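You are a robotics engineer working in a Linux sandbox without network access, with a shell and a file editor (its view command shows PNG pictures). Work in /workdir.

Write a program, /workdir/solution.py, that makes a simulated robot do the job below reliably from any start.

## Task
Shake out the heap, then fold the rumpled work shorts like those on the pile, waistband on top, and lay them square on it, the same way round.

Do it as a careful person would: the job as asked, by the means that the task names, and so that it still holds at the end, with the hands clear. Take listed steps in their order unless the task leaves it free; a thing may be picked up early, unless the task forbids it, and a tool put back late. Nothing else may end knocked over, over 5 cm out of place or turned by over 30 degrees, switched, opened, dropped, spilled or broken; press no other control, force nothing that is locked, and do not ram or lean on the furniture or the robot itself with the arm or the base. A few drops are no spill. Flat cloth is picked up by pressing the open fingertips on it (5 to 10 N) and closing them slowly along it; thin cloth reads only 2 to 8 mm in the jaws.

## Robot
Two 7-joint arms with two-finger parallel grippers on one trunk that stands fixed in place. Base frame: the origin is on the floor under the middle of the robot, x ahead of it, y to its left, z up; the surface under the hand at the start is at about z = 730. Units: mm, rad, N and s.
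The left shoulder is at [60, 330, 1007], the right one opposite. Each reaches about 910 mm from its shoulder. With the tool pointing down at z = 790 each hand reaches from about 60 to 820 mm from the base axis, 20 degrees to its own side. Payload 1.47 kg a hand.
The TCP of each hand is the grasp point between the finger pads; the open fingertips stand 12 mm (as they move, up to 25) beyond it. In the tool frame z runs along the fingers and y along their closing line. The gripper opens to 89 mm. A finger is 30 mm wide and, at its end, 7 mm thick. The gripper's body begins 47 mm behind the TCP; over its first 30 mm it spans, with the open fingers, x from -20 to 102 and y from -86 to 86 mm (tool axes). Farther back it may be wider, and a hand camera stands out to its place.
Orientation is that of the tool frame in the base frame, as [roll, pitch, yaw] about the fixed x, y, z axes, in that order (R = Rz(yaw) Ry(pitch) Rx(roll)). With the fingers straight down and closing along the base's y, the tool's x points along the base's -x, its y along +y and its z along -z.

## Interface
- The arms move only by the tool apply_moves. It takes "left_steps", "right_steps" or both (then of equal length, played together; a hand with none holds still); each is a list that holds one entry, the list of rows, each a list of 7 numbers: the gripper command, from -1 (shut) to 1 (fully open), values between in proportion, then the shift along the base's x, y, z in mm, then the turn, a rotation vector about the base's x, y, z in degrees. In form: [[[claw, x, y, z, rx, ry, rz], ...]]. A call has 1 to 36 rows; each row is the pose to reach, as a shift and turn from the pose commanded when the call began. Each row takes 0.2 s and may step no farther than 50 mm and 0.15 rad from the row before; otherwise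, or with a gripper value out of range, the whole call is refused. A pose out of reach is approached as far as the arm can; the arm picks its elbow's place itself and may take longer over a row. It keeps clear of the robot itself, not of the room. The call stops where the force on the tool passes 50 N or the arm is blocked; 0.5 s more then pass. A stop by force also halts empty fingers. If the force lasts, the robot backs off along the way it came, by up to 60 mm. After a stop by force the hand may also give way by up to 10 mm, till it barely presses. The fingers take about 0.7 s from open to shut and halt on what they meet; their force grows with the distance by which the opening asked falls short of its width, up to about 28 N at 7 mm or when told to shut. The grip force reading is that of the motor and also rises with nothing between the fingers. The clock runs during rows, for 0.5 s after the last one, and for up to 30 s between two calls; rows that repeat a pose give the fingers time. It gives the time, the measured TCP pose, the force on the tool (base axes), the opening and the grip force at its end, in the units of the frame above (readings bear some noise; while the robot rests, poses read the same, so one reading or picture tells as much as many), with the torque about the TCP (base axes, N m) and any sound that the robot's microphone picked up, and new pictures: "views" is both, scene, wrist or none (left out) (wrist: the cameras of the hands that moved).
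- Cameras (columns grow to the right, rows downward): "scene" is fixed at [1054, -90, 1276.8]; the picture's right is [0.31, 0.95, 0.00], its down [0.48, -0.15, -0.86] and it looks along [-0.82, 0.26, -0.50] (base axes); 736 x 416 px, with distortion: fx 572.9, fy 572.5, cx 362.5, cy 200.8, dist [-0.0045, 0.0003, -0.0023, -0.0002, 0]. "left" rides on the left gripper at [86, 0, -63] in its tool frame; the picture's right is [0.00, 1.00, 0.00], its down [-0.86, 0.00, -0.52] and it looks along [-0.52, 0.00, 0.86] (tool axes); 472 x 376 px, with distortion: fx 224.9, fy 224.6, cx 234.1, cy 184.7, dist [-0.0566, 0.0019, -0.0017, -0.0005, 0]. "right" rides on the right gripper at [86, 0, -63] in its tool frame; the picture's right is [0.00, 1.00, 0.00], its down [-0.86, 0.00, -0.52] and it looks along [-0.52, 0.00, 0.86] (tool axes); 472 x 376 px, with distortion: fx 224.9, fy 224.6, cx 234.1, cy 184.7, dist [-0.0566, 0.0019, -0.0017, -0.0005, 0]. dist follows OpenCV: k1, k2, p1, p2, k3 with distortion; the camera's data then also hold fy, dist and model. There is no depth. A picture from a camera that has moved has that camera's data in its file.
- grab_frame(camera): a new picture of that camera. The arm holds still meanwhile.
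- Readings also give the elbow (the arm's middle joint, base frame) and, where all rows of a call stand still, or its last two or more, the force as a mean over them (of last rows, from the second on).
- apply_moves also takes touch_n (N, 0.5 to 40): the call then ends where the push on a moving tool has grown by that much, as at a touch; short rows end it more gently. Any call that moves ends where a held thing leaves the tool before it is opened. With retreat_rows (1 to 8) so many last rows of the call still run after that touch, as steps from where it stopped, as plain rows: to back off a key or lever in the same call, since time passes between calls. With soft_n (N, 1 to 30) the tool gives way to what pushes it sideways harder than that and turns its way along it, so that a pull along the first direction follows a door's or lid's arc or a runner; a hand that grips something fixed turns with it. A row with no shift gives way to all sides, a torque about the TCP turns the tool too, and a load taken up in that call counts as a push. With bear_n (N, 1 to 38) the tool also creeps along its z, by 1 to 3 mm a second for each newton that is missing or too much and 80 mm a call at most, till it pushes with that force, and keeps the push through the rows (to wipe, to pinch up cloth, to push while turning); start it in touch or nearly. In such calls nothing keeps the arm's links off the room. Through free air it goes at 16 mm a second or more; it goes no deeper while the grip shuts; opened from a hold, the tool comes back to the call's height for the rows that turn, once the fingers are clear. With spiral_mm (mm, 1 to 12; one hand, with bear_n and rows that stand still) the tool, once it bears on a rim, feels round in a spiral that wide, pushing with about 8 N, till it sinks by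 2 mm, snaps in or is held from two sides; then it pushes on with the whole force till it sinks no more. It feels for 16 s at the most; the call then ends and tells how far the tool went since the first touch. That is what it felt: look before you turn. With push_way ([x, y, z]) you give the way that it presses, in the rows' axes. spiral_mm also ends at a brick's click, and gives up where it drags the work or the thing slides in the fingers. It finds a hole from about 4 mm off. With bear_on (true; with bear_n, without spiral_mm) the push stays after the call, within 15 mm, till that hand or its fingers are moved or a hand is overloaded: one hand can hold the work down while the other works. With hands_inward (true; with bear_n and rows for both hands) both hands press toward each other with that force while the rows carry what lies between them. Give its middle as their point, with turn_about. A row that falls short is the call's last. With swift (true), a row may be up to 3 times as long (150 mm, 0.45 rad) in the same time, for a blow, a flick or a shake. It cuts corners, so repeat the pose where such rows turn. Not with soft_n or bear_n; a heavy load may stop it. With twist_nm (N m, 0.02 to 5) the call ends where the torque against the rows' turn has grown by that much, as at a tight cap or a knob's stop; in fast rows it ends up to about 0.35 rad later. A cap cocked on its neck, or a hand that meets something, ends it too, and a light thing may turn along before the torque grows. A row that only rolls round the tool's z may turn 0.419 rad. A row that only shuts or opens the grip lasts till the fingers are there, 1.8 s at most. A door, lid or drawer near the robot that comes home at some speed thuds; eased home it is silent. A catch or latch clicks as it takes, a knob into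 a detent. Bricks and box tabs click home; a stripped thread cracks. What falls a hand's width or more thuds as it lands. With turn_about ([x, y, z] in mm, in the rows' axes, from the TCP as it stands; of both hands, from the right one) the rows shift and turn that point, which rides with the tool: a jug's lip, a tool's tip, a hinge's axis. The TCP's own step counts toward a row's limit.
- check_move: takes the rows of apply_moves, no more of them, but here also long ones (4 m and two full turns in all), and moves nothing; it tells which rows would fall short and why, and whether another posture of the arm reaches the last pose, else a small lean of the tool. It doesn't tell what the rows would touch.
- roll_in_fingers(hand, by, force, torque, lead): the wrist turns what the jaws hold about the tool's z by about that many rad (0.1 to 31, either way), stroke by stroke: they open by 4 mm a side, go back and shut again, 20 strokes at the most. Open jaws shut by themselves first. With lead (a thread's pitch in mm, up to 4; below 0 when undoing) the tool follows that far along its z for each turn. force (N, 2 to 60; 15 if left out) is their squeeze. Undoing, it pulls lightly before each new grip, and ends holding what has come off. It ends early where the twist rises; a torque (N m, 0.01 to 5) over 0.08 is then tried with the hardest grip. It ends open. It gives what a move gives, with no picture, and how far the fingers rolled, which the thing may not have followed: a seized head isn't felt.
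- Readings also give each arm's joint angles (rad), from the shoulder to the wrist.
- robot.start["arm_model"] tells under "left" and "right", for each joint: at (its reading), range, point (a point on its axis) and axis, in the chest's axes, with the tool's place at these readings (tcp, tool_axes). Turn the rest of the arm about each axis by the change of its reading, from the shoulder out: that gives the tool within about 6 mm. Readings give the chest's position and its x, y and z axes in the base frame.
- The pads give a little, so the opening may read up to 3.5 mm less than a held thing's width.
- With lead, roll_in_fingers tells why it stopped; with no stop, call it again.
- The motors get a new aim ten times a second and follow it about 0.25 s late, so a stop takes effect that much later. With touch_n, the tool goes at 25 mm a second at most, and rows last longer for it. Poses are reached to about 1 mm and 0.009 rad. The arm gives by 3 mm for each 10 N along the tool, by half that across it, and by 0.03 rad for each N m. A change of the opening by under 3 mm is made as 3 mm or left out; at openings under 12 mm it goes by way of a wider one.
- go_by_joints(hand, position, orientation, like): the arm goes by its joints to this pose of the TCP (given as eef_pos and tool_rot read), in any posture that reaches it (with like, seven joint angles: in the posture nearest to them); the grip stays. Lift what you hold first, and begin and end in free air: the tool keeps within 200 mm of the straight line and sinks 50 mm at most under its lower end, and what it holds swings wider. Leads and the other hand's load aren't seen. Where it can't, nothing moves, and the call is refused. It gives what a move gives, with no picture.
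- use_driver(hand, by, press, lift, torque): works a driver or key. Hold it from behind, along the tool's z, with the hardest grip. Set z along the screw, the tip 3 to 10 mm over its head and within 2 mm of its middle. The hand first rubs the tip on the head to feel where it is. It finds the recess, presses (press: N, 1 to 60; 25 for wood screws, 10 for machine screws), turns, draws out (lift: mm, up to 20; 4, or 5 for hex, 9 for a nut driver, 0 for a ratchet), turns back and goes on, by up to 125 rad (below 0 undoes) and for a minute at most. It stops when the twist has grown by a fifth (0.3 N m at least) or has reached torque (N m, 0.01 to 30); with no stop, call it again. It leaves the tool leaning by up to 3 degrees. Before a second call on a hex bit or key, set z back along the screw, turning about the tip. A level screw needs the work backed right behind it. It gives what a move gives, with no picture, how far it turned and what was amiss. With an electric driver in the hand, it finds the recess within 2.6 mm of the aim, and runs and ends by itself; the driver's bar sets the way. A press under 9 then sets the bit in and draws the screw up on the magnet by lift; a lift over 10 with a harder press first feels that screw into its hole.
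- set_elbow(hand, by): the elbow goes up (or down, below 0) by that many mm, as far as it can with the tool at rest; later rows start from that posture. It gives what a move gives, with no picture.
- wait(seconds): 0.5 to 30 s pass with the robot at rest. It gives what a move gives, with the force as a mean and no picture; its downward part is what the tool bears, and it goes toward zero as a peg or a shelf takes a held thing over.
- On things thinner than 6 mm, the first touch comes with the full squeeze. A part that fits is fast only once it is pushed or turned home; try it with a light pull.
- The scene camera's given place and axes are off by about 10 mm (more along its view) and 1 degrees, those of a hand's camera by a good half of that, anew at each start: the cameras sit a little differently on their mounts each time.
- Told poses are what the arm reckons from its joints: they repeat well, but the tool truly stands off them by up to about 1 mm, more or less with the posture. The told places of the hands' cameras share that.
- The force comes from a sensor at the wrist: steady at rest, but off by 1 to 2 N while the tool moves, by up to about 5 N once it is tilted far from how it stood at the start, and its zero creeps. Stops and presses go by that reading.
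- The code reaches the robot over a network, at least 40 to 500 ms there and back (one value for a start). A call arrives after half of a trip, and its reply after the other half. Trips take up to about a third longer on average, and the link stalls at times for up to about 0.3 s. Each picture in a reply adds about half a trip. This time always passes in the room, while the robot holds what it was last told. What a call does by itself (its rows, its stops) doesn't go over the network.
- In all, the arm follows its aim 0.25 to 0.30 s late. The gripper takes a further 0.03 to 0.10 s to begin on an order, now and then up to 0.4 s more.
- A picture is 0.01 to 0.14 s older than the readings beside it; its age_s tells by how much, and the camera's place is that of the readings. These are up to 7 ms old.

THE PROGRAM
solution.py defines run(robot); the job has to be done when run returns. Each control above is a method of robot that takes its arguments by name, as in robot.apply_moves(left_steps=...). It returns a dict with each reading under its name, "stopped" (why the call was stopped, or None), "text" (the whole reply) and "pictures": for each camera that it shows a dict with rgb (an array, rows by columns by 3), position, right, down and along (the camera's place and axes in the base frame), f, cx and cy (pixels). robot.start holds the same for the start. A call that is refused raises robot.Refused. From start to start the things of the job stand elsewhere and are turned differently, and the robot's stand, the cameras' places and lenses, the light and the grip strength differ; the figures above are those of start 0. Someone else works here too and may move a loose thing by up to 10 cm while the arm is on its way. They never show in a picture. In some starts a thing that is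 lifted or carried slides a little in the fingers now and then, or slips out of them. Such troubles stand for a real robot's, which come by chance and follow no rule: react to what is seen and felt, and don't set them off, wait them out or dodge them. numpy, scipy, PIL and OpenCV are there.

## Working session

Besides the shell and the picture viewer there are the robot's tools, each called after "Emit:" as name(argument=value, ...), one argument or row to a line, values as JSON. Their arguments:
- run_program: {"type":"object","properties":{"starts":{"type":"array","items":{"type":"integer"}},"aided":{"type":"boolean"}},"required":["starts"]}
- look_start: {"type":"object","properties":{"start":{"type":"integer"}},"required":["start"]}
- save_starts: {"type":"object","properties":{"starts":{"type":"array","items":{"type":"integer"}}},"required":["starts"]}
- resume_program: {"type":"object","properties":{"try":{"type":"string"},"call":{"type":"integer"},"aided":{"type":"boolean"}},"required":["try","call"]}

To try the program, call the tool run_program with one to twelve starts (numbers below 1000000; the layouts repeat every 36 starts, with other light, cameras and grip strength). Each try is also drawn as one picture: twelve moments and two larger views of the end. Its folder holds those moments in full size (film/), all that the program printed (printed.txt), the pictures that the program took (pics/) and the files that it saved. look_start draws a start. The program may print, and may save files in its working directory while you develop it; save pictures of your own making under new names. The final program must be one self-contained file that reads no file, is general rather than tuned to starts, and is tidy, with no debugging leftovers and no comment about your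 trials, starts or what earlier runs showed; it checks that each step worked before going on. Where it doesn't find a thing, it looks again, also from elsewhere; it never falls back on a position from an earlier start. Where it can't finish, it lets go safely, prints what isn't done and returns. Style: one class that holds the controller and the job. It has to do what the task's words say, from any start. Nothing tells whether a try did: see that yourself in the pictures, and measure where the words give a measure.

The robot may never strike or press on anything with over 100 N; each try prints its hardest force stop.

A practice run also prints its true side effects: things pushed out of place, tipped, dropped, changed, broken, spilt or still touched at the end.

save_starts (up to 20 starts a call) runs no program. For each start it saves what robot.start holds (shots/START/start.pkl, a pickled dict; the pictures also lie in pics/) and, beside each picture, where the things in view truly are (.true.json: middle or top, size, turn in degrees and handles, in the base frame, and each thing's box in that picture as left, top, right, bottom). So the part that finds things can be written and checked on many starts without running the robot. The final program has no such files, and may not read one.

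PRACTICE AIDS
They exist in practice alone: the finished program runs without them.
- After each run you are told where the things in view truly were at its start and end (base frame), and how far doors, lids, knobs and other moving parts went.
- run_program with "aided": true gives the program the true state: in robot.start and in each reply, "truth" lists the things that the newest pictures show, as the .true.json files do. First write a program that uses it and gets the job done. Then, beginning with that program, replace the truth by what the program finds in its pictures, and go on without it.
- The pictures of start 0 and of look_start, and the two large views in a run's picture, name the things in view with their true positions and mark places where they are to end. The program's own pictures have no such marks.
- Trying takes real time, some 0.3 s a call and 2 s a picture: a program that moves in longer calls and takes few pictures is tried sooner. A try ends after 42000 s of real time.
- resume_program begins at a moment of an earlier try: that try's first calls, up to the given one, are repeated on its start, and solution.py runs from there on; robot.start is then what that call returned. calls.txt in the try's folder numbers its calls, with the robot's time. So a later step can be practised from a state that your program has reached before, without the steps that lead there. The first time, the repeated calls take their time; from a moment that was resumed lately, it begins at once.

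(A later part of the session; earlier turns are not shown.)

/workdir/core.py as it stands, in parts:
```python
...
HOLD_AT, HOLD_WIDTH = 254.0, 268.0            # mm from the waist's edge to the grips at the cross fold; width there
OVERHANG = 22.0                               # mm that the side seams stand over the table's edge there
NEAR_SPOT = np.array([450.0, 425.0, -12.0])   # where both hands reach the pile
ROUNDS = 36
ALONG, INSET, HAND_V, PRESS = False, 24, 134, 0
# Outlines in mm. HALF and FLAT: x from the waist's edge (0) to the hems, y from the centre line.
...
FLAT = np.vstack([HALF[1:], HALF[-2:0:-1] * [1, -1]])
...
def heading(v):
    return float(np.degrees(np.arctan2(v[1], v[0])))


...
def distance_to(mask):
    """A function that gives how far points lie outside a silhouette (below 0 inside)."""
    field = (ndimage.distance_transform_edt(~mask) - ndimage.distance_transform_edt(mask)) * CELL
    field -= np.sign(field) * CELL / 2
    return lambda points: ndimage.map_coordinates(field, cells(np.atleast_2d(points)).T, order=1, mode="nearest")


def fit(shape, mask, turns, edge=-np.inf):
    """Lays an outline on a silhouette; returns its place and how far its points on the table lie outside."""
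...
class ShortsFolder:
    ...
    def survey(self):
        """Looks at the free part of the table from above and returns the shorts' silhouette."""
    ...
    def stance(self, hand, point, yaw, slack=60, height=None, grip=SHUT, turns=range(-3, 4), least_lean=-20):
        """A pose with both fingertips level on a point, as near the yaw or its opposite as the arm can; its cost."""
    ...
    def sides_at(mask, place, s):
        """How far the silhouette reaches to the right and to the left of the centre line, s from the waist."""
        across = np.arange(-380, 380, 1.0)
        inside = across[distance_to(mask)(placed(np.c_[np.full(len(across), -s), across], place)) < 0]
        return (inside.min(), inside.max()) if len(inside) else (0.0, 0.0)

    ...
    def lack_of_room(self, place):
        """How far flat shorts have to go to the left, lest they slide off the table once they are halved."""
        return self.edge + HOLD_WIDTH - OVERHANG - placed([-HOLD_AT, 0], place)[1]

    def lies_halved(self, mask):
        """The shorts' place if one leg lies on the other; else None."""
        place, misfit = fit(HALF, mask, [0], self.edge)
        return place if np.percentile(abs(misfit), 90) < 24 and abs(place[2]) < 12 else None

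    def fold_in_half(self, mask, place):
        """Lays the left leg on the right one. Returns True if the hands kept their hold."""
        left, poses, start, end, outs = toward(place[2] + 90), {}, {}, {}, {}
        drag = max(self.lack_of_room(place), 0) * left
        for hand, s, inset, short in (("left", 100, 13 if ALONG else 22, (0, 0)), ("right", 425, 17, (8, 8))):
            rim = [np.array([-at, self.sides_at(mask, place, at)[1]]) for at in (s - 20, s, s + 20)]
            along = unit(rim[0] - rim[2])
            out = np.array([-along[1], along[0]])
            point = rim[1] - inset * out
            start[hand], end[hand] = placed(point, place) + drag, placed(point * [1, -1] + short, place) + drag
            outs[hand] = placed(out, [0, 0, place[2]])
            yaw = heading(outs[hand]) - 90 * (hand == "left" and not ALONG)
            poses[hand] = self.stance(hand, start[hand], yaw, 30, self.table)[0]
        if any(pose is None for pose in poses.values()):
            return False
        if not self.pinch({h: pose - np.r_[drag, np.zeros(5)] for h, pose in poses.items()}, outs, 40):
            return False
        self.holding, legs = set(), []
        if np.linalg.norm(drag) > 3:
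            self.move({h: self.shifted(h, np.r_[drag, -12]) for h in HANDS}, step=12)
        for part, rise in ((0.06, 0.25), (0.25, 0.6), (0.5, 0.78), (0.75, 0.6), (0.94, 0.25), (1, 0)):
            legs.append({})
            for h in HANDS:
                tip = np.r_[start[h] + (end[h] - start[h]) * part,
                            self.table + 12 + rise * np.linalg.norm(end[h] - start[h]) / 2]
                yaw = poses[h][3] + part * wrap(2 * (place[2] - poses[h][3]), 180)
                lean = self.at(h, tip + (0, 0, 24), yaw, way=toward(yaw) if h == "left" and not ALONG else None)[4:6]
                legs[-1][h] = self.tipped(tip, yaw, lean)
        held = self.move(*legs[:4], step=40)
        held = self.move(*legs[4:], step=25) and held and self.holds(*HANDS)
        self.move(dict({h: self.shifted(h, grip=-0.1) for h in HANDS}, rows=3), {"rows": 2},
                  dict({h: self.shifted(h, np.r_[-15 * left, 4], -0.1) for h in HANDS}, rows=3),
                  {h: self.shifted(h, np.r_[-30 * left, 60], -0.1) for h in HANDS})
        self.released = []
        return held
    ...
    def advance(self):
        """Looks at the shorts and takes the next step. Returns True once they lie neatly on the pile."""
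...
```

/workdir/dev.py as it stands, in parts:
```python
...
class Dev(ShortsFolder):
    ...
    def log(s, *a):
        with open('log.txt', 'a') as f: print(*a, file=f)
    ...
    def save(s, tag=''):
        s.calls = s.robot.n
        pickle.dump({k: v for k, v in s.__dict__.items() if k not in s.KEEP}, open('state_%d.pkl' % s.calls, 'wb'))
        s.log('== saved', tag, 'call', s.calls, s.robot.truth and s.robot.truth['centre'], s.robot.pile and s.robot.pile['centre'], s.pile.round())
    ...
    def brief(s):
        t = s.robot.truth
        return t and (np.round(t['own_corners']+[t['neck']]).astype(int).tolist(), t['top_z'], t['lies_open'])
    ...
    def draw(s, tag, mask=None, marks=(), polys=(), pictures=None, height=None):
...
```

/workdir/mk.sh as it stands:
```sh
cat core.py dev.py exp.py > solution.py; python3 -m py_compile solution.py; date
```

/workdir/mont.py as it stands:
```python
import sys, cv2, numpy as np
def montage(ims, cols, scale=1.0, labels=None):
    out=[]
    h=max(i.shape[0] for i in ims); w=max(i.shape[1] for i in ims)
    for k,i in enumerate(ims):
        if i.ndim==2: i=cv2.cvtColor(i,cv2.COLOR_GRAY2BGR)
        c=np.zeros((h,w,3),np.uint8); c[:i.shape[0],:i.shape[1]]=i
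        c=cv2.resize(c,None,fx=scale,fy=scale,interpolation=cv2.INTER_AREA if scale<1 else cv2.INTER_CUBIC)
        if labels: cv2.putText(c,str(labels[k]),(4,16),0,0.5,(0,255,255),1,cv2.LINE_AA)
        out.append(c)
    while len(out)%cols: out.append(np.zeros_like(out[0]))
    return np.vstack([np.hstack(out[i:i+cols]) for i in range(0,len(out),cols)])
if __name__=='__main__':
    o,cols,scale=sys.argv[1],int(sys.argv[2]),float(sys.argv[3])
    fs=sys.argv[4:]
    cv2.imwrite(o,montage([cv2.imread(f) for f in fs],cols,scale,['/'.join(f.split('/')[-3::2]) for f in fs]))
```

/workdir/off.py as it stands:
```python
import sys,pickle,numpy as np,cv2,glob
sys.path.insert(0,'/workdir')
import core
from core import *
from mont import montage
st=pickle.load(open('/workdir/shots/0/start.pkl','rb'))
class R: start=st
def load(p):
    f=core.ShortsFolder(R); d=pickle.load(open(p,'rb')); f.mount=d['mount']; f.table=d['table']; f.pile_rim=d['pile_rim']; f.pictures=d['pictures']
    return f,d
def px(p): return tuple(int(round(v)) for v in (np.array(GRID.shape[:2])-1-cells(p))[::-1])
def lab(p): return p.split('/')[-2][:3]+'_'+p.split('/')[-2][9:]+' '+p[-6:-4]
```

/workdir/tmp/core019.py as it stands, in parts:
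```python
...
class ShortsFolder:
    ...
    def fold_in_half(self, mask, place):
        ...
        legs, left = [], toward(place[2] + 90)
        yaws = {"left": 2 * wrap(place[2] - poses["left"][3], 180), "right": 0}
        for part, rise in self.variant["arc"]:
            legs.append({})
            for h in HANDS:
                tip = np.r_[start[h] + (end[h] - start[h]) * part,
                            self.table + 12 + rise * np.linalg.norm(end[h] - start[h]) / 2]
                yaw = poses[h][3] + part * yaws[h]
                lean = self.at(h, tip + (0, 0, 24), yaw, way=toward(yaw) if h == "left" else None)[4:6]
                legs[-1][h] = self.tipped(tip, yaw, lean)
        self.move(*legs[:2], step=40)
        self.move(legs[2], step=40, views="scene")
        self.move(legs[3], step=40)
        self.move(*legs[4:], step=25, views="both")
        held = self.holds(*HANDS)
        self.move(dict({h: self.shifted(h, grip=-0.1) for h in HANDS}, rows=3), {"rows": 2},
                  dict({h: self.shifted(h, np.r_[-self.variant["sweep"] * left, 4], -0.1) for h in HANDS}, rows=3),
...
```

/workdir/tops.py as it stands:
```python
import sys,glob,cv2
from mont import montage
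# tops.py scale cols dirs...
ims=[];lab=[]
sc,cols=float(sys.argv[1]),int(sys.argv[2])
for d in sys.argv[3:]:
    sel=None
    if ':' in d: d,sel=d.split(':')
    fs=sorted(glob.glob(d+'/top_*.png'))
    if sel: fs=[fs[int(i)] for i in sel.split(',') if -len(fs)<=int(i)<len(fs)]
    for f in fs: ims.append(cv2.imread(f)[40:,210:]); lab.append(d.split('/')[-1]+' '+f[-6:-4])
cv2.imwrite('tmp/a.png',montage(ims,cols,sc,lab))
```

```bash
cd /workdir && python3 tmp/half.py 023 halved && cp tmp/a.png tmp/b.png; grep -A45 'half fit' runs/023_start24/log.txt | cut -c1-230 | head -30
```

```text
== half fit [721.1 162.5   5. ] [ 2.4  7.7 19.9] True ([[311, -109, 617], [288, -91, 642], [731, -7, 735], [736, -9, 748], [716, 166, 749]], 757.0, 0.44)
#118 apply  t307.8 r5 l[506, 741, 1087] F[0.3, -0.3, -0.1] w88.7/0 e387 q[-0.9, 0.6, -1.1]
#119 apply  t309.4 r2 l[596, 653, 1103] F[0.4, 0.0, 0.1] w88.3/0 e353 q[-0.9, 0.4, -0.7]
#120 apply  t314.4 r10 l[600, -21, 768] F[0.2, 0.2, 0.2] w48.4/0 e160 q[-0.3, 0.3, -1.1]
#121 apply  t317.2 r47 l[607, -98, 801] F[0.5, 0.1, -0.2] w48.4/0 e141 q[-0.3, 0.3, -0.9]
#122 apply  t319.8 r30 l[692, 30, 768] F[0.4, 0.1, -0.1] w48.4/0 e184 q[-0.3, 0.3, -1.2]
#123 apply  t323.4 r6 l[698, -41, 804] F[0.4, -0.2, -0.1] w48.4/0 e193 q[-0.1, 0.4, -1.2]
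#124 apply  t330.7 r13 l[530, 918, 795] F[0.2, 0.8, 0.5] w87.7/0 e469 q[-1.0, 0.7, 0.8]
#125 apply {'touch_n': 5} t333.2 r4 l[531, 917, 748] F[0.1, 1.0, 2.7] w88.0/1 e474 q[-1.0, 0.7, 0.8]
#126 apply  t337.4 r14 l[611, 632, 743] F[-0.2, -2.2, 4.0] w88.0/1 e351 q[-0.8, 0.8, 0.6]
#127 apply  t338.6 r2 l[610, 634, 872] F[0.8, 0.3, -0.2] w87.7/0 e346 q[-0.9, 0.7, 0.6]
#128 apply  t342.4 r6 l[506, 742, 1086] F[0.6, 0.0, 0.2] w87.7/0 e392 q[-0.8, 0.6, -1.1]
#129 apply  t344.0 r3 l[596, 653, 1104] F[0.4, 0.4, 0.1] w87.7/0 e360 q[-0.8, 0.3, -0.7]
#130 apply  t349.0 r8 l[616, 653, 791] F[0.4, 0.5, 0.2] w87.7/0 e362 q[-0.8, 0.8, 0.6]
#131 apply {'touch_n': 5} t352.4 r5 l[616, 653, 743] F[0.6, -0.2, 1.7] w88.0/1 e367 q[-0.8, 0.8, 0.6]
#132 apply  t353.9 r3 l[616, 609, 743] F[0.2, -1.3, 2.9] w88.0/1 e339 q[-0.8, 0.8, 0.6]
#133 apply  t355.3 r3 l[617, 611, 873] F[0.4, 0.5, 0.0] w87.7/0 e333 q[-0.9, 0.7, 0.6]
#134 apply  t359.1 r7 l[526, 472, 1087] F[0.4, 0.1, 0.0] w87.7/0 e407 q[-0.8, -0.3, -0.1]
#135 apply  t360.7 r2 l[616, 384, 1103] F[0.2, 0.5, 0.2] w87.7/0 e297 q[-0.8, 0.0, -0.1]
#136 apply  t363.7 r4 l[795, 377, 792] F[0.3, 0.1, -0.5] w87.7/0 e306 q[-0.5, 0.5, -0.4]
#137 apply {'touch_n': 5} t366.3 r4 l[796, 376, 746] F[0.4, -0.3, 2.2] w87.7/0 e306 q[-0.4, 0.5, -0.4]
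#138 apply  t369.3 r7 l[653, 378, 743] F[-1.9, 0.4, 4.1] w88.0/1 e267 q[-0.5, 0.5, -0.6]
#139 apply  t370.5 r2 l[654, 376, 872] F[0.4, 0.0, 0.0] w87.7/0 e278 q[-0.6, 0.4, -0.5]
#140 apply  t372.7 r5 l[521, 444, 1086] F[0.6, -0.2, 0.4] w87.7/0 e397 q[-0.7, -0.2, -0.1]
#141 apply  t374.3 r5 l[612, 356, 1103] F[0.2, 0.1, 0.3] w87.7/0 e303 q[-0.6, -0.1, -0.0]
== saved tips waist halved call 141 [578.0, -158.0, 22.0] [453.0, 425.0, 766.0] [455. 424. -11.]
#142 apply  t375.5 r2 l[611, 356, 1104] F[-0.1, 0.1, 1.3] w87.7/0 e300 q[-0.6, 0.2, -0.2] r[478, -259, 1052] F[-0.7, -0.2, 0.1] w88.7/0 e-315 q[0.3, 0.1, 0.1]
#143 apply  t376.3 r2 r[479, -259, 1052] F[-0.7, -0.5, -0.2] w88.7/0 e-315 q[0.3, 0.1, 0.1]
#144 apply  t378.3 r4 l[563, 170, 1135] F[0.3, -0.3, 0.3] w87.7/0 e341 q[-0.4, -0.1, 0.4]
#145 apply  t380.4 r4 l[346, 172, 1149] F[0.3, -0.1, 0.0] w87.7/0 e440 q[-0.2, -0.2, 0.7]
```

View /workdir/tmp/b.png

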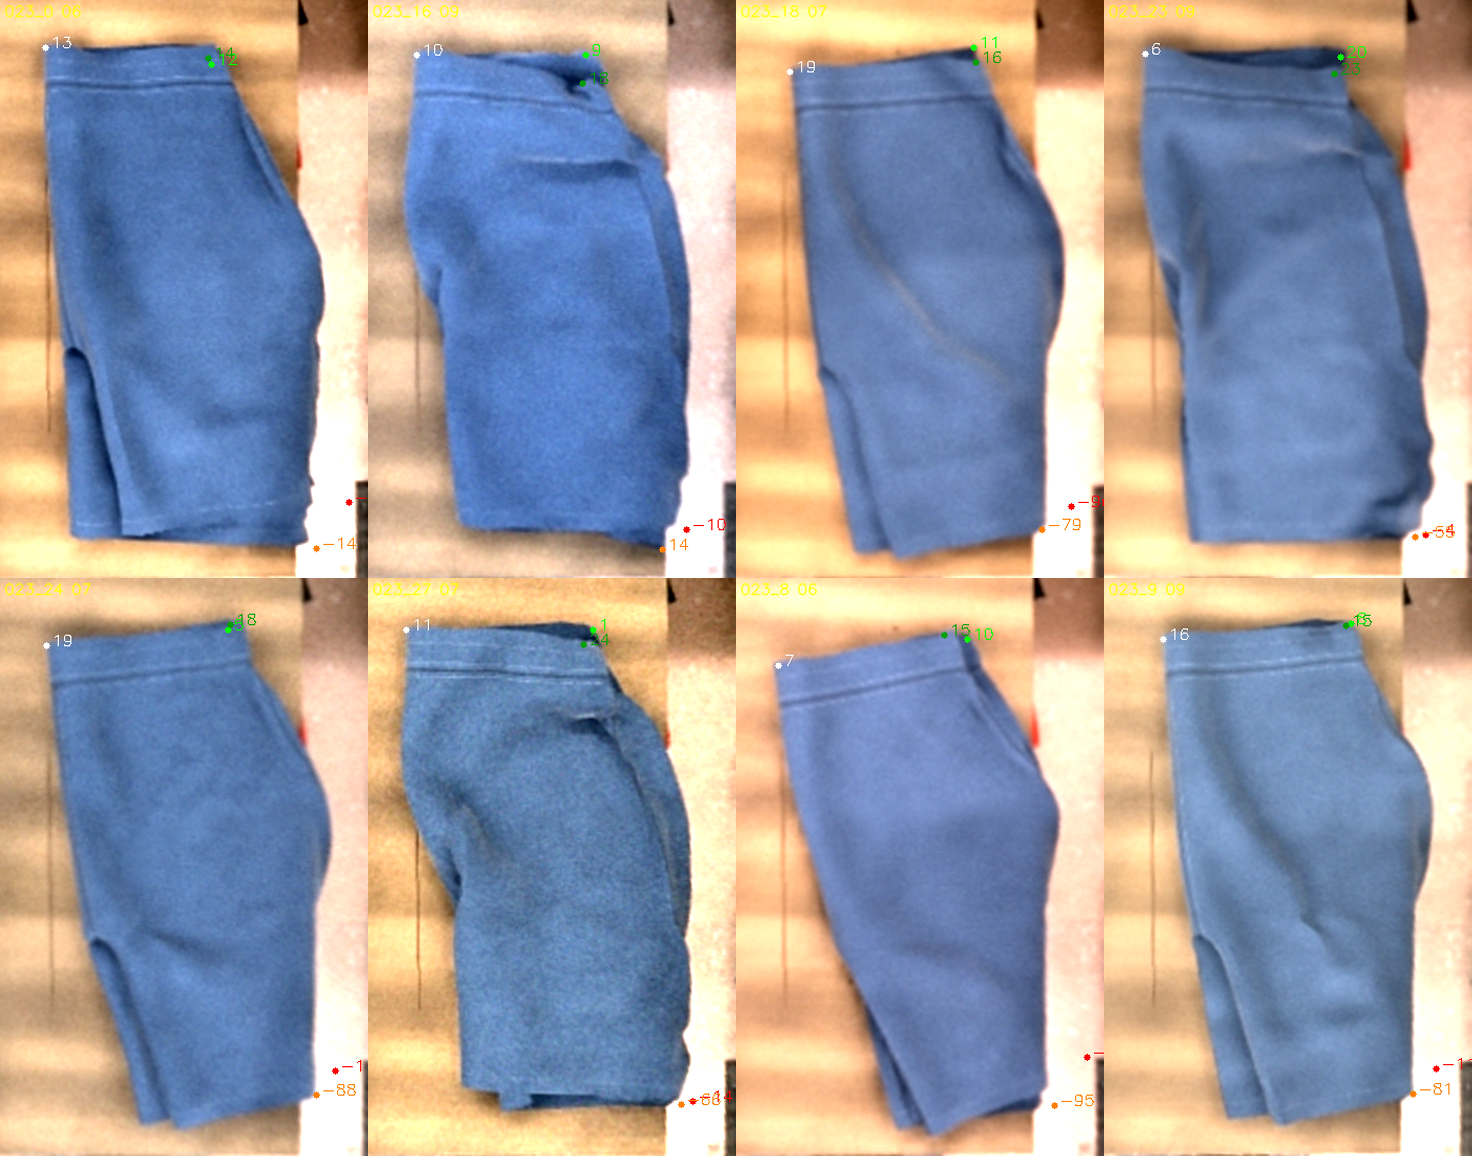

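View /workdir/runs/023_start27/film.png

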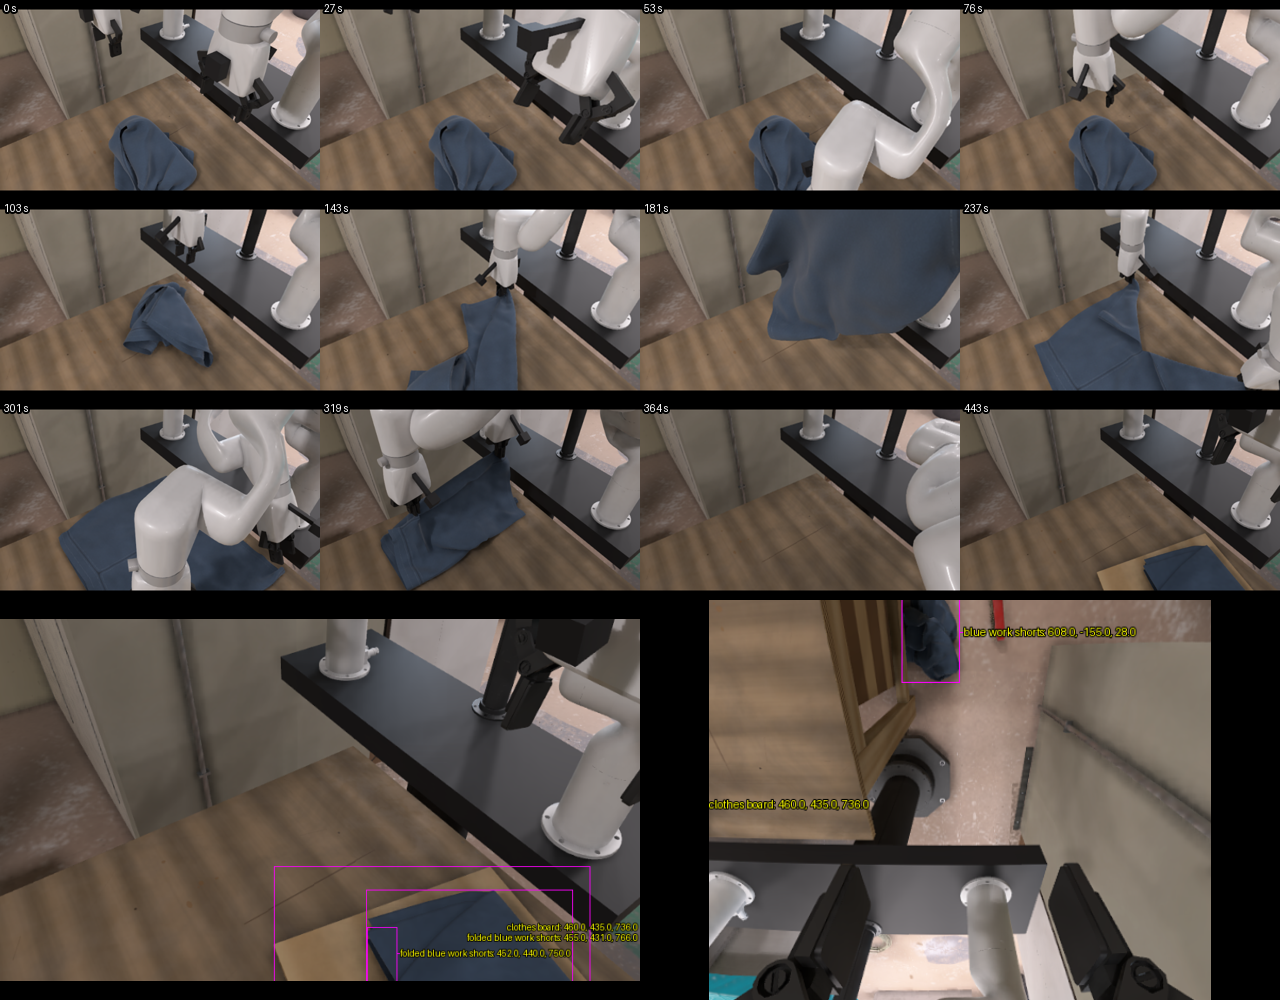

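```bash
cd /workdir && python3 tops.py 0.58 6 runs/023_start17:2,3,4,5,6,7 runs/023_start19:2,3,4,5,6,7 runs/023_start10:2,3,4,5,6,7 runs/023_start15:2,3,4,5,6,7 runs/023_start9:2,3,4,5,6,7 runs/023_start23:2,3,4,5,6,7 && for s in 17 19 10 15 9 23 18 16 0; do echo "$s: $(grep -E '^== (flat fit)' runs/023_start$s/log.txt | sed -E 's/== flat fit \[([^]]*)\] \[([^]]*)\] (True|False).*, ([0-9.]+)\)/[\2] \3 \4;/' | tr '\n' ' ')"; done
```

```text
17: [  5.7 210.8 269.1] False 0.69; [ 3.8 12.  25.3] True 0.93; [ 4.2 12.5 29.8] True 0.94; [ 8.2 41.3 48.5] False 0.85; 
19: [ 10.2 186.3 255.2] False 0.68; 
10: 
15: [ 2.6 23.8 39.9] False 0.88; [ 22.  249.1 313. ] False 0.29; 
9: [ 2.7 12.9 34. ] True 0.94; [ 2.7 13.9 34.8] True 0.96; [ 2.6 14.1 33.2] True 0.96; [ 3.9 12.7 33.3] True 0.94; 
23: [ 2.1 12.3 28.3] True 0.94; [ 2.  10.9 28.4] True 0.93; 
18: [ 2.9 13.8 31.8] True 0.94; [ 3.5 12.2 31.4] True 0.93; 
16: [ 3.7 22.2 46.3] False 0.83; [ 5.3 24.2 51.4] False 0.82; [ 4.9 15.9 28.1] True 0.87; 
0: [ 3.1 15.3 32.3] True 0.93; 
```

View /workdir/tmp/a.png

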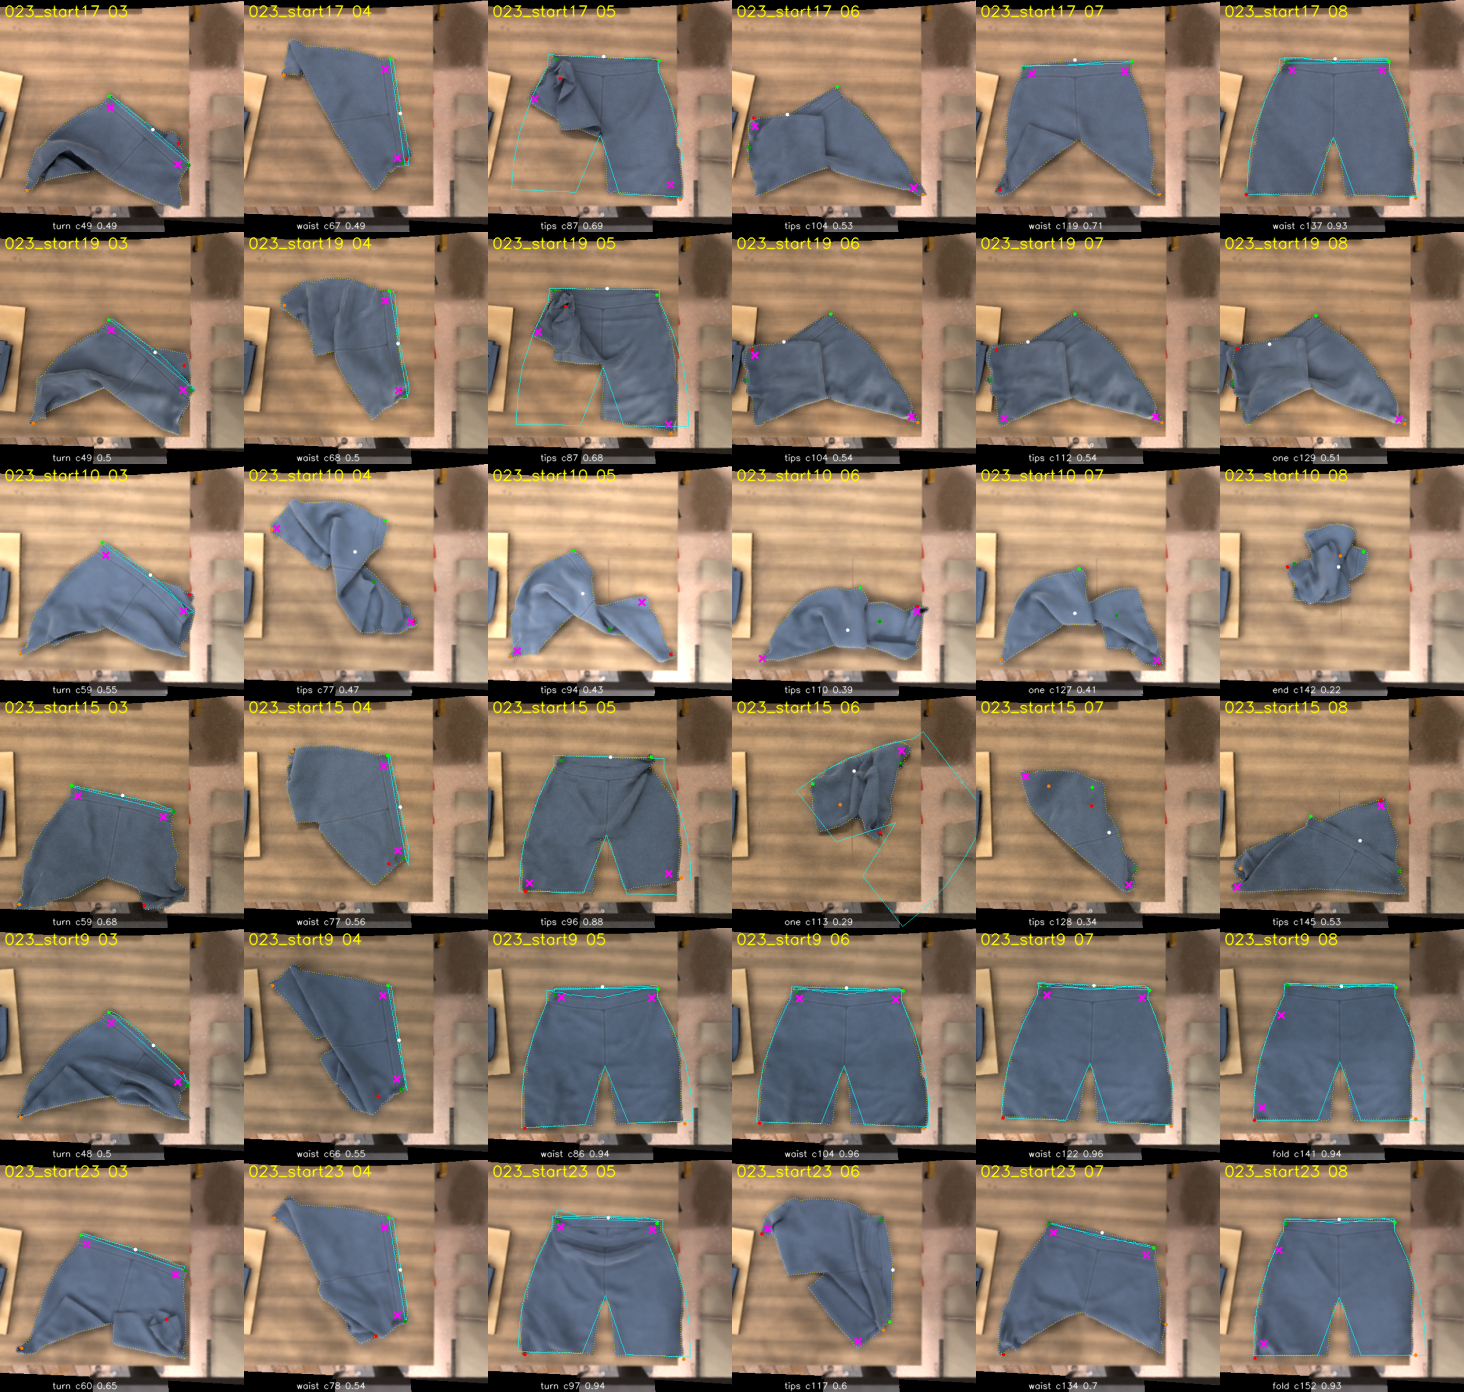

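```bash
cd /workdir
cp core.py tmp/core023.py
python3 - <<'E'
s=open('core.py').read()
s=s.replace("inset, short in ((\"left\", 100, 13 if ALONG else 22, (0, 0))","inset, short in ((\"left\", 100, 22, (0, 0))")
s=s.replace('yaw = heading(outs[hand]) - 90 * (hand == "left" and not ALONG)','yaw = heading(outs[hand]) - 90 * (hand == "left")')
s=s.replace('if h == "left" and not ALONG else None','if h == "left" else None')
s=s.replace("ALONG, INSET, HAND_V, PRESS = False, 24, 134, 0","INSET, HAND_V, PRESS = 24, 134, 0")
s=s.replace("OVERHANG = 22.0 ","OVERHANG = -20.0")
open('core.py','w').write(s)
s=open('dev.py').read()
s=s.replace("""            return l
        return call""","""            if any(t['name'] == 'blue work shorts' for t in l.get('truth') or []): s.o.log('   true', s.o.brief())
            return l
        return call""")
open('dev.py','w').write(s)
E
cat > exp.py <<'E'

def run(robot):
    s = Dev(robot, '/workdir/runs/023_start24/state_100.pkl')
    s.advance()
    s.save('halved')
    mask = s.survey(); s.lies_halved(mask); s.draw('halved', mask, [], s.polys); s.save('seen')
E
sh mk.sh; python3 - <<'E'
from off import *
f,d=load('runs/023_start24/top_06.pkl'); f.edge=-78; print(d['tag']); m=d['mask']
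place=fit(FLAT,m,[0],-78)[0]; print(place, f.lack_of_room(place), [f.sides_at(m,place,s) for s in (100,254,425,450)])
for y in (455,480,495,505,515):
    print(y, f.stance('right',np.array([310.,y]),100,30,730))
E
```

```text
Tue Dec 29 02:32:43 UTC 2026
fold
[735.44236266 162.89556955   2.33932135] 57.47207980372045 [(np.float64(-217.0), np.float64(220.0)), (np.float64(-243.0), np.float64(264.0)), (np.float64(-226.0), np.float64(297.0)), (np.float64(-227.0), np.float64(294.0))]
455 (array([312.67885353, 439.80746668, 756.09851795, 100.        ,
        -6.94592711,  39.39231012,  -1.        ]), np.float64(25.38304831693358))
480 (array([308.520918  , 463.09401537, 755.45584412,  85.        ,
         3.92200842,  44.82876141,  -1.        ]), np.float64(35.10742180067026))
495 (array([306.32689795, 478.43170735, 755.45584412,  77.5       ,
         9.73978263,  43.93332032,  -1.        ]), np.float64(44.61002252156598))
505 (None, 10000.0)
515 (None, 10000.0)
```

Emit:
resume_program(
  try="023_start24",
  call=100,
  aided=true,
)

```text
start 24: the program ran to its end; ended at 305 s after 18 calls; force stops 0; side effects: none; picture: runs/024_start24/film.png
truly, at the start (base frame, mm): blue work shorts middle [545.0, 196.0, 763.0], its own corners (two of the hem, then the upper outer ends) [[596.0, 187.0, 731.0], [591.0, 305.0, 731.0], [482.0, 318.0, 733.0], [456.0, 169.0, 733.0]], the middle of its top edge [528.0, 274.0, 731.0], 18% lying open; folded blue work shorts middle [578.0, 675.0, 766.0], turned -71.0 degrees; folded blue work shorts middle [566.0, 684.0, 750.0], turned -74.0 degrees; clothes board middle [580.0, 681.0, 736.0], turned -72.0 degrees
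truly, at the end (base frame, mm): blue work shorts middle [498.0, 50.0, 734.0], its own corners (two of the hem, then the upper outer ends) [[303.0, -114.0, 660.0], [283.0, -92.0, 690.0], [722.0, 33.0, 735.0], [735.0, 29.0, 743.0]], the middle of its top edge [715.0, 204.0, 750.0], 49% lying open
```

```bash
cd /workdir; cut -c1-250 runs/024_start24/log.txt; ls runs/024_start24/pics | head -40; cat mont.py | head -30
```

```text
== saved tips tips waist call 100 None None [563. 703.  12.]
#101 apply  t263.9 r5 l[727, 348, 880] F[0.1, -0.1, -0.2] w45.0/0 e310 q[-0.3, 0.2, -0.9] r[725, -24, 880] F[-0.1, 0.0, -1.1] w44.3/0 e-254 q[0.3, -0.3, -0.2]
   true ([[249, 436, 744], [277, -96, 662], [734, -15, 747], [725, 342, 747], [728, 170, 732]], 759.0, 0.9)
#102 apply  t266.1 r9 r[479, -260, 1049] F[-0.4, 0.0, -0.7] w88.3/0 e-318 q[0.2, 0.0, 0.1]
   true ([[249, 436, 744], [277, -96, 662], [734, -15, 747], [725, 342, 747], [728, 170, 732]], 759.0, 0.9)
#103 apply  t268.9 r14 l[564, 174, 1139] F[0.3, -0.5, -0.3] w88.7/0 e333 q[-0.2, -0.1, 0.4]
   true ([[249, 436, 744], [277, -96, 662], [734, -15, 747], [725, 342, 747], [728, 170, 732]], 759.0, 0.9)
#104 apply  t270.9 r10 l[347, 175, 1153] F[0.2, -0.2, -0.1] w88.7/0 e412 q[-0.1, -0.1, 0.6]
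   true ([[249, 436, 744], [277, -96, 662], [734, -15, 747], [725, 342, 747], [728, 170, 732]], 759.0, 0.9)
== flat fit [735.7 163.2   2.4] [ 3.5 10.4 23.5] True ([[249, 436, 744], [277, -96, 662], [734, -15, 747], [725, 342, 747], [728, 170, 732]], 759.0, 0.9)
== band 364 True
== back False False
== fold [[618, 358, 755, -23, 0, 0, -1], [301, 409, 756, 94, -3, 45, -1]]
#105 apply  t276.6 r26 l[626, 376, 855] F[0.2, 0.2, -0.3] w39.7/0 e285 q[-0.6, 0.3, -0.7] r[300, 408, 856] F[-1.1, 0.2, -0.1] w40.3/0 e-132 q[0.7, -0.5, -0.2]
   true ([[249, 436, 744], [277, -96, 662], [734, -15, 747], [725, 342, 747], [728, 170, 732]], 759.0, 0.9)
#106 apply  t277.8 r16 l[626, 377, 766] F[0.1, 0.1, -0.1] w39.7/0 e280 q[-0.5, 0.4, -0.7] r[301, 408, 768] F[-1.0, 0.3, -0.4] w40.3/0 e-112 q[0.6, -0.5, -0.3]
   true ([[249, 436, 744], [277, -96, 662], [734, -15, 747], [725, 342, 747], [728, 170, 732]], 759.0, 0.9)
#107 apply {'bear_n': 7.0} t279.3 r40 l[626, 377, 757] F[0.1, 0.7, 4.3] w39.7/0 e281 q[-0.5, 0.4, -0.8] r[300, 417, 760] F[-0.6, -0.7, 1.3] w40.3/0 e-106 q[0.6, -0.5, -0.3]
   true ([[249, 444, 743], [277, -96, 662], [734, -15, 747], [724, 341, 748], [728, 170, 732]], 759.0, 0.91)
#108 apply {'bear_n': 7.0} t280.7 r43 l[626, 376, 757] F[-1.5, 0.5, 6.9] w40.0/1 e281 q[-0.5, 0.4, -0.8] r[300, 421, 760] F[-0.6, -1.4, 3.4] w40.3/1 e-103 q[0.6, -0.5, -0.3]
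   true ([[249, 448, 744], [277, -96, 662], [734, -15, 747], [724, 341, 748], [728, 170, 732]], 760.0, 0.91)
#109 apply {'bear_n': 7.0} t282.7 r67 l[619, 361, 758] F[-1.5, 2.1, 7.3] w2.8/20 e274 q[-0.5, 0.4, -0.7] r[304, 424, 760] F[2.0, -3.1, 6.8] w3.1/28 e-103 q[0.6, -0.5, -0.3]
   true ([[268, 431, 736], [278, -97, 663], [731, -12, 749], [720, 344, 750], [727, 171, 732]], 761.0, 0.89)
#110 apply  t283.5 r39 l[617, 358, 778] F[-1.8, 0.2, -0.1] w2.5/20 e275 q[-0.5, 0.4, -0.7] r[301, 422, 776] F[1.1, -0.7, -0.8] w3.1/28 e-107 q[0.6, -0.5, -0.3]
   true ([[263, 434, 744], [278, -97, 663], [730, -10, 750], [719, 342, 754], [726, 172, 732]], 769.0, 0.88)
#111 apply  t285.1 r102 l[615, 415, 767] F[-2.7, 0.2, -0.4] w2.5/20 e296 q[-0.5, 0.4, -0.8] r[299, 479, 765] F[1.8, -1.2, -0.2] w3.1/28 e-69 q[0.7, -0.5, -0.4]
   true ([[261, 486, 738], [287, -104, 713], [716, 38, 751], [716, 393, 749], [718, 220, 732]], 760.0, 0.91)
#112 apply  t289.5 r231 l[627, 113, 883] F[-0.5, -0.4, -0.5] w2.5/20 e285 q[0.3, -0.1, 0.7] r[320, 69, 935] F[1.6, 0.1, -1.0] w3.1/28 e-278 q[0.5, -0.0, -0.6]
   true ([[285, 52, 899], [285, -103, 710], [716, 38, 750], [724, 124, 835], [719, 212, 744]], 930.0, 0.45)
#113 apply  t292.1 r85 l[631, 12, 765] F[-1.8, 0.0, 1.4] w2.5/20 e225 q[0.2, -0.2, 1.1] r[331, -65, 770] F[2.0, 0.5, 1.4] w3.1/28 e-272 q[0.4, -0.1, -0.7]
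   true ([[299, -55, 752], [281, -108, 704], [721, 34, 739], [730, 29, 753], [714, 204, 751]], 766.0, 0.45)
#114 apply  t296.2 r159 l[633, -17, 823] F[0.4, 0.0, -0.3] w40.3/0 e215 q[0.2, -0.2, 1.1] r[331, -96, 829] F[-0.8, -0.3, -0.1] w40.3/0 e-297 q[0.4, -0.0, -0.9]
   true ([[303, -124, 663], [282, -94, 691], [722, 33, 735], [735, 29, 743], [715, 204, 750]], 759.0, 0.49)
== saved halved call 114 [498.0, 50.0, 734.0] [562.0, 704.0, 766.0] [563. 703.  12.]
#115 apply  t297.4 r38 l[632, -16, 877] F[0.4, 0.1, 0.0] w40.3/0 e219 q[0.2, -0.1, 1.1] r[331, -96, 883] F[-0.4, -0.8, -0.2] w40.3/0 e-310 q[0.4, 0.1, -0.9]
   true ([[303, -115, 660], [283, -92, 691], [722, 33, 735], [735, 29, 743], [715, 204, 750]], 759.0, 0.49)
#116 apply  t300.6 r27 r[478, -259, 1053] F[-0.3, -0.2, -0.7] w88.7/0 e-317 q[0.2, 0.0, 0.1]
   true ([[303, -114, 660], [283, -92, 690], [722, 33, 735], [735, 29, 743], [715, 204, 750]], 759.0, 0.49)
#117 apply  t303.0 r14 l[562, 172, 1136] F[0.1, -0.2, 0.0] w88.7/0 e320 q[0.2, -0.0, 0.3]
   true ([[303, -114, 660], [283, -92, 690], [722, 33, 735], [735, 29, 743], [715, 204, 750]], 759.0, 0.49)
#118 apply  t305.0 r12 l[345, 172, 1149] F[0.2, 0.2, 0.0] w88.7/0 e345 q[0.2, 0.1, 0.4]
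   true ([[303, -114, 660], [283, -92, 690], [722, 33, 735], [735, 29, 743], [715, 204, 750]], 759.0, 0.49)
== half fit [718.6 207.1   6. ] [ 2.2 18.8 33.4] True ([[303, -114, 660], [283, -92, 690], [722, 33, 735], [735, 29, 743], [715, 204, 750]], 759.0, 0.49)
== saved seen call 118 [498.0, 50.0, 734.0] [562.0, 704.0, 766.0] [563. 703.  12.]
134_left.json
134_left.png
135_left.json
135_left.png
136_scene.json
136_scene.png
137_scene.json
137_scene.png
141_scene.json
141_scene.png
142_scene.json
142_scene.png
143_scene.json
143_scene.png
144_scene.json
144_scene.png
145_scene.json
145_scene.png
148_left.json
148_left.png
149_left.json
149_left.png
import sys, cv2, numpy as np
def montage(ims, cols, scale=1.0, labels=None):
    out=[]
    h=max(i.shape[0] for i in ims); w=max(i.shape[1] for i in ims)
    for k,i in enumerate(ims):
        if i.ndim==2: i=cv2.cvtColor(i,cv2.COLOR_GRAY2BGR)
        c=np.zeros((h,w,3),np.uint8); c[:i.shape[0],:i.shape[1]]=i
        c=cv2.resize(c,None,fx=scale,fy=scale,interpolation=cv2.INTER_AREA if scale<1 else cv2.INTER_CUBIC)
        if labels: cv2.putText(c,str(labels[k]),(4,16),0,0.5,(0,255,255),1,cv2.LINE_AA)
        out.append(c)
    while len(out)%cols: out.append(np.zeros_like(out[0]))
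    return np.vstack([np.hstack(out[i:i+cols]) for i in range(0,len(out),cols)])
if __name__=='__main__':
    o,cols,scale=sys.argv[1],int(sys.argv[2]),float(sys.argv[3])
    fs=sys.argv[4:]
    cv2.imwrite(o,montage([cv2.imread(f) for f in fs],cols,scale,['/'.join(f.split('/')[-3::2]) for f in fs]))
```

```bash
cd /workdir && nproc; uptime; free -g | head -2; python3 mont.py tmp/b.png 2 1.0 runs/024_start24/pics/{141,142,143,144,145}_scene.png; python3 tmp/half.py 024 halved; python3 - <<'E'
import cv2,numpy as np
a=cv2.imread('/workdir/tmp/a.png'); b=cv2.imread('/workdir/tmp/b.png'); a=cv2.resize(a,None,fx=416/a.shape[0],fy=416/a.shape[0]); b[-416:,736:736+a.shape[1]]=a; cv2.imwrite('/workdir/tmp/b.png',b)
E
```

```text
2
 03:54:19 up  1:29,  0 users,  load average: 0.00, 0.00, 0.00
               total        used        free      shared  buff/cache   available
Mem:               3           0           3           0           0           3
```

View /workdir/tmp/b.png

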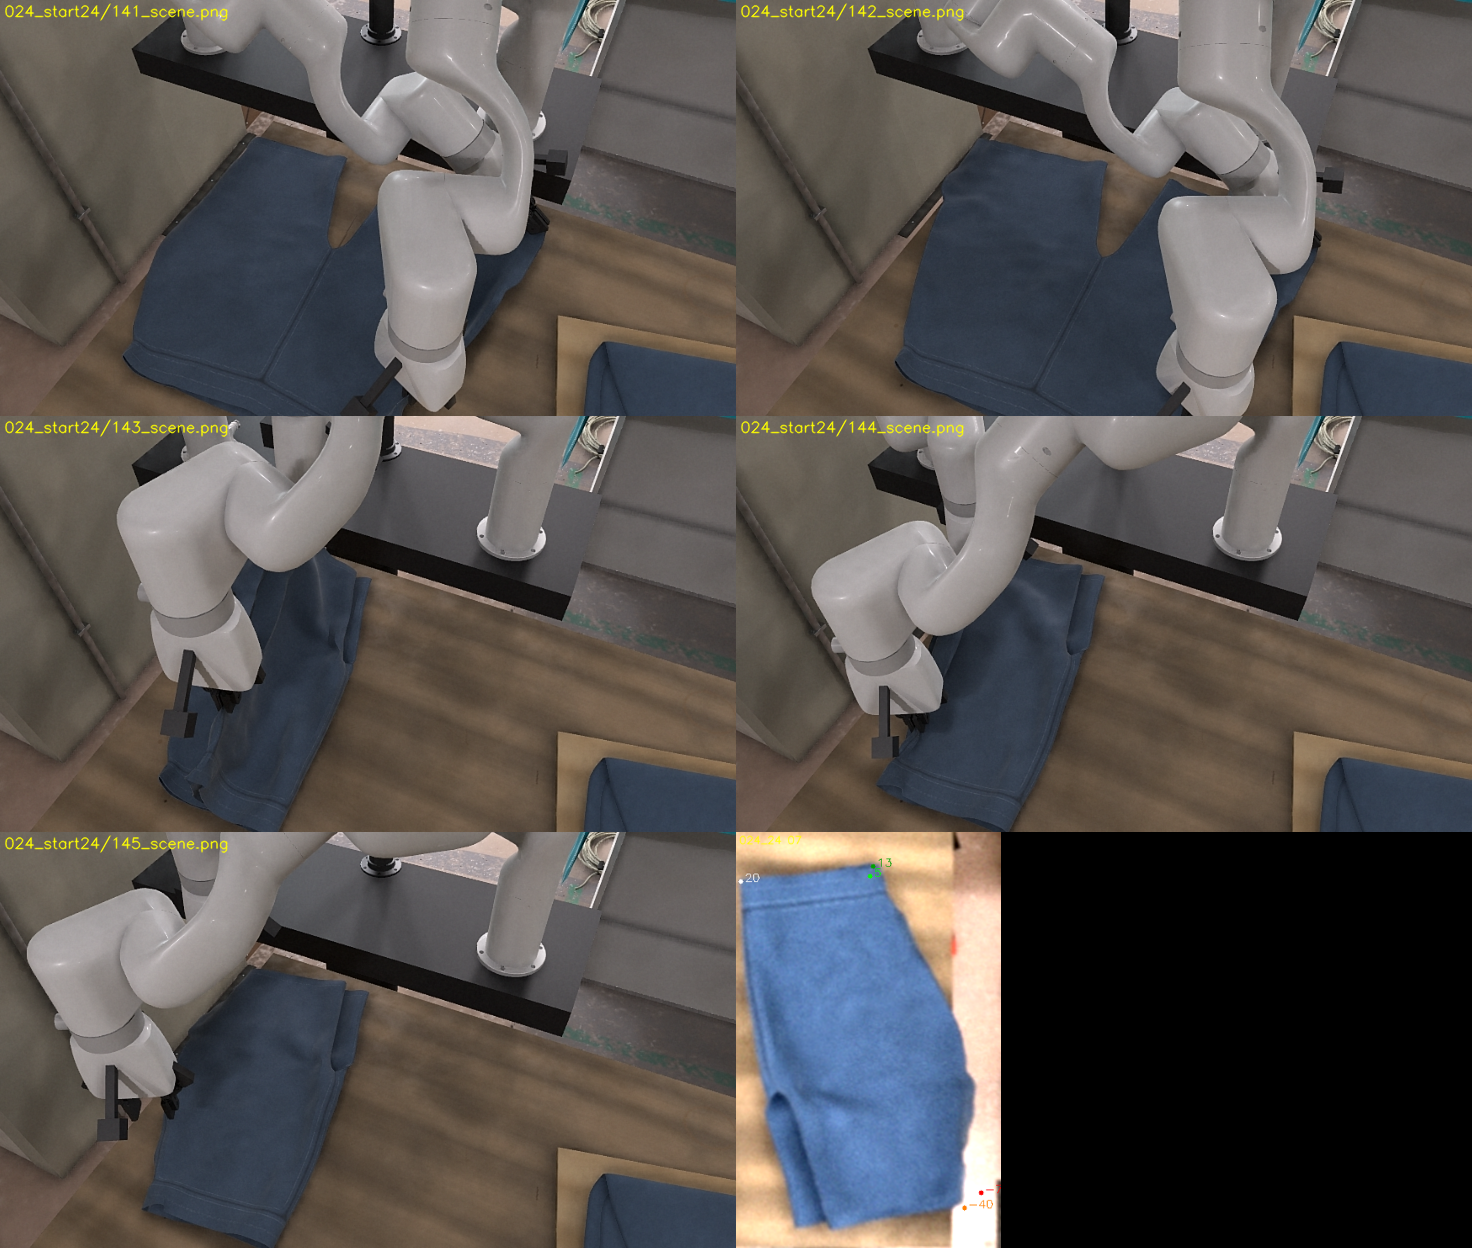

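```bash
cd /workdir && grep -E '^#(10[1-9]|11[0-3]) ' runs/023_start24/log.txt | cut -c1-60; grep -E '^#(7[89]|8[0-9]|90) ' runs/023_start8/log.txt | cut -c1-60; python3 - <<'E'
import re
for s in (24,8,17):
    L=open('/workdir/runs/023_start%d/log.txt'%s).read().split('\n'); r=0;t0=0;out=[]
    for l in L:
        m=re.match(r'#(\d+) .*?t([\d.]+) r(\d+)',l)
        if m: r+=int(m[3]); t=float(m[2])
        if l.startswith('== saved'): out.append('%s:%ds/%.0f'%(l.split(' call')[0].split()[-1],r,t-t0)); r=0; t0=t
    print(s,out)
E
```

```text
#101 apply  t263.9 r1 l[727, 349, 880] F[0.1, -0.1, -0.2] w4
#102 apply  t266.1 r2 r[479, -261, 1050] F[-0.7, 0.2, -0.8] 
#103 apply  t268.9 r3 l[564, 174, 1140] F[0.4, -0.5, -0.3] w
#104 apply  t271.0 r3 l[346, 174, 1152] F[0.2, -0.3, -0.3] w
#105 apply  t276.3 r6 l[625, 376, 855] F[0.1, 0.2, -0.3] w39
#106 apply  t277.4 r5 l[625, 376, 766] F[0.4, 0.2, 0.1] w39.
#107 apply {'bear_n': 7.0} t278.9 r12 l[626, 377, 757] F[-0.
#108 apply {'bear_n': 7.0} t280.9 r22 l[618, 361, 758] F[-2.
#109 apply  t281.7 r9 l[616, 358, 778] F[-1.8, 0.2, -0.2] w2
#110 apply  t282.7 r11 l[616, 374, 766] F[-2.1, -0.1, -0.5] 
#111 apply  t286.9 r49 l[629, 71, 883] F[-1.2, 0.0, -0.1] w2
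#112 apply  t289.6 r35 l[633, -30, 764] F[-2.4, 0.3, 2.3] w2
#113 apply  t294.1 r50 l[635, -58, 823] F[0.6, 0.3, -0.1] w3
#78 apply  t193.5 r3 l[726, 353, 880] F[-0.1, -0.3, 0.2] w44
#79 apply  t196.5 r4 r[482, -259, 1049] F[0.4, 0.4, -0.6] w8
#80 apply  t199.3 r4 l[564, 174, 1140] F[-0.3, -0.2, -0.1] w
#81 apply  t201.4 r3 l[347, 174, 1153] F[-0.2, -0.5, 0.0] w8
#82 apply  t206.9 r9 l[630, 385, 854] F[-0.1, -0.2, -0.1] w4
#83 apply  t208.1 r5 l[631, 385, 766] F[-0.5, -0.1, -0.1] w4
#84 apply {'bear_n': 7.0} t209.6 r14 l[632, 385, 757] F[-1.1
#85 apply {'bear_n': 7.0} t211.6 r28 l[624, 369, 757] F[-0.7
#86 apply  t213.3 r24 l[622, 366, 778] F[-0.8, -0.3, -0.3] w
#87 apply  t214.4 r25 l[623, 373, 766] F[-0.6, -0.3, 0.0] w2
#88 apply  t219.6 r114 l[627, 71, 882] F[-0.6, -0.3, -0.5] w
#89 apply  t222.1 r62 l[630, -29, 765] F[-1.0, -1.0, 1.0] w2
#90 apply  t225.3 r54 l[629, -58, 822] F[-0.6, -0.3, -0.6] w
24 ['saved:28s/30', 'one:457s/64', 'one:342s/36', 'tips:454s/47', 'tips:470s/46', 'waist:368s/40', 'halved:208s/31', 'halved:207s/80']
8 ['saved:32s/31', 'one:428s/40', 'one:388s/43', 'tips:302s/36', 'waist:376s/43', 'halved:349s/33']
17 ['saved:37s/33', 'one:448s/49', 'tips:475s/44', 'turn:393s/43', 'waist:635s/48', 'tips:375s/52', 'tips:785s/44', 'waist:440s/44', 'waist:276s/44', 'waist:269s/45']
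```

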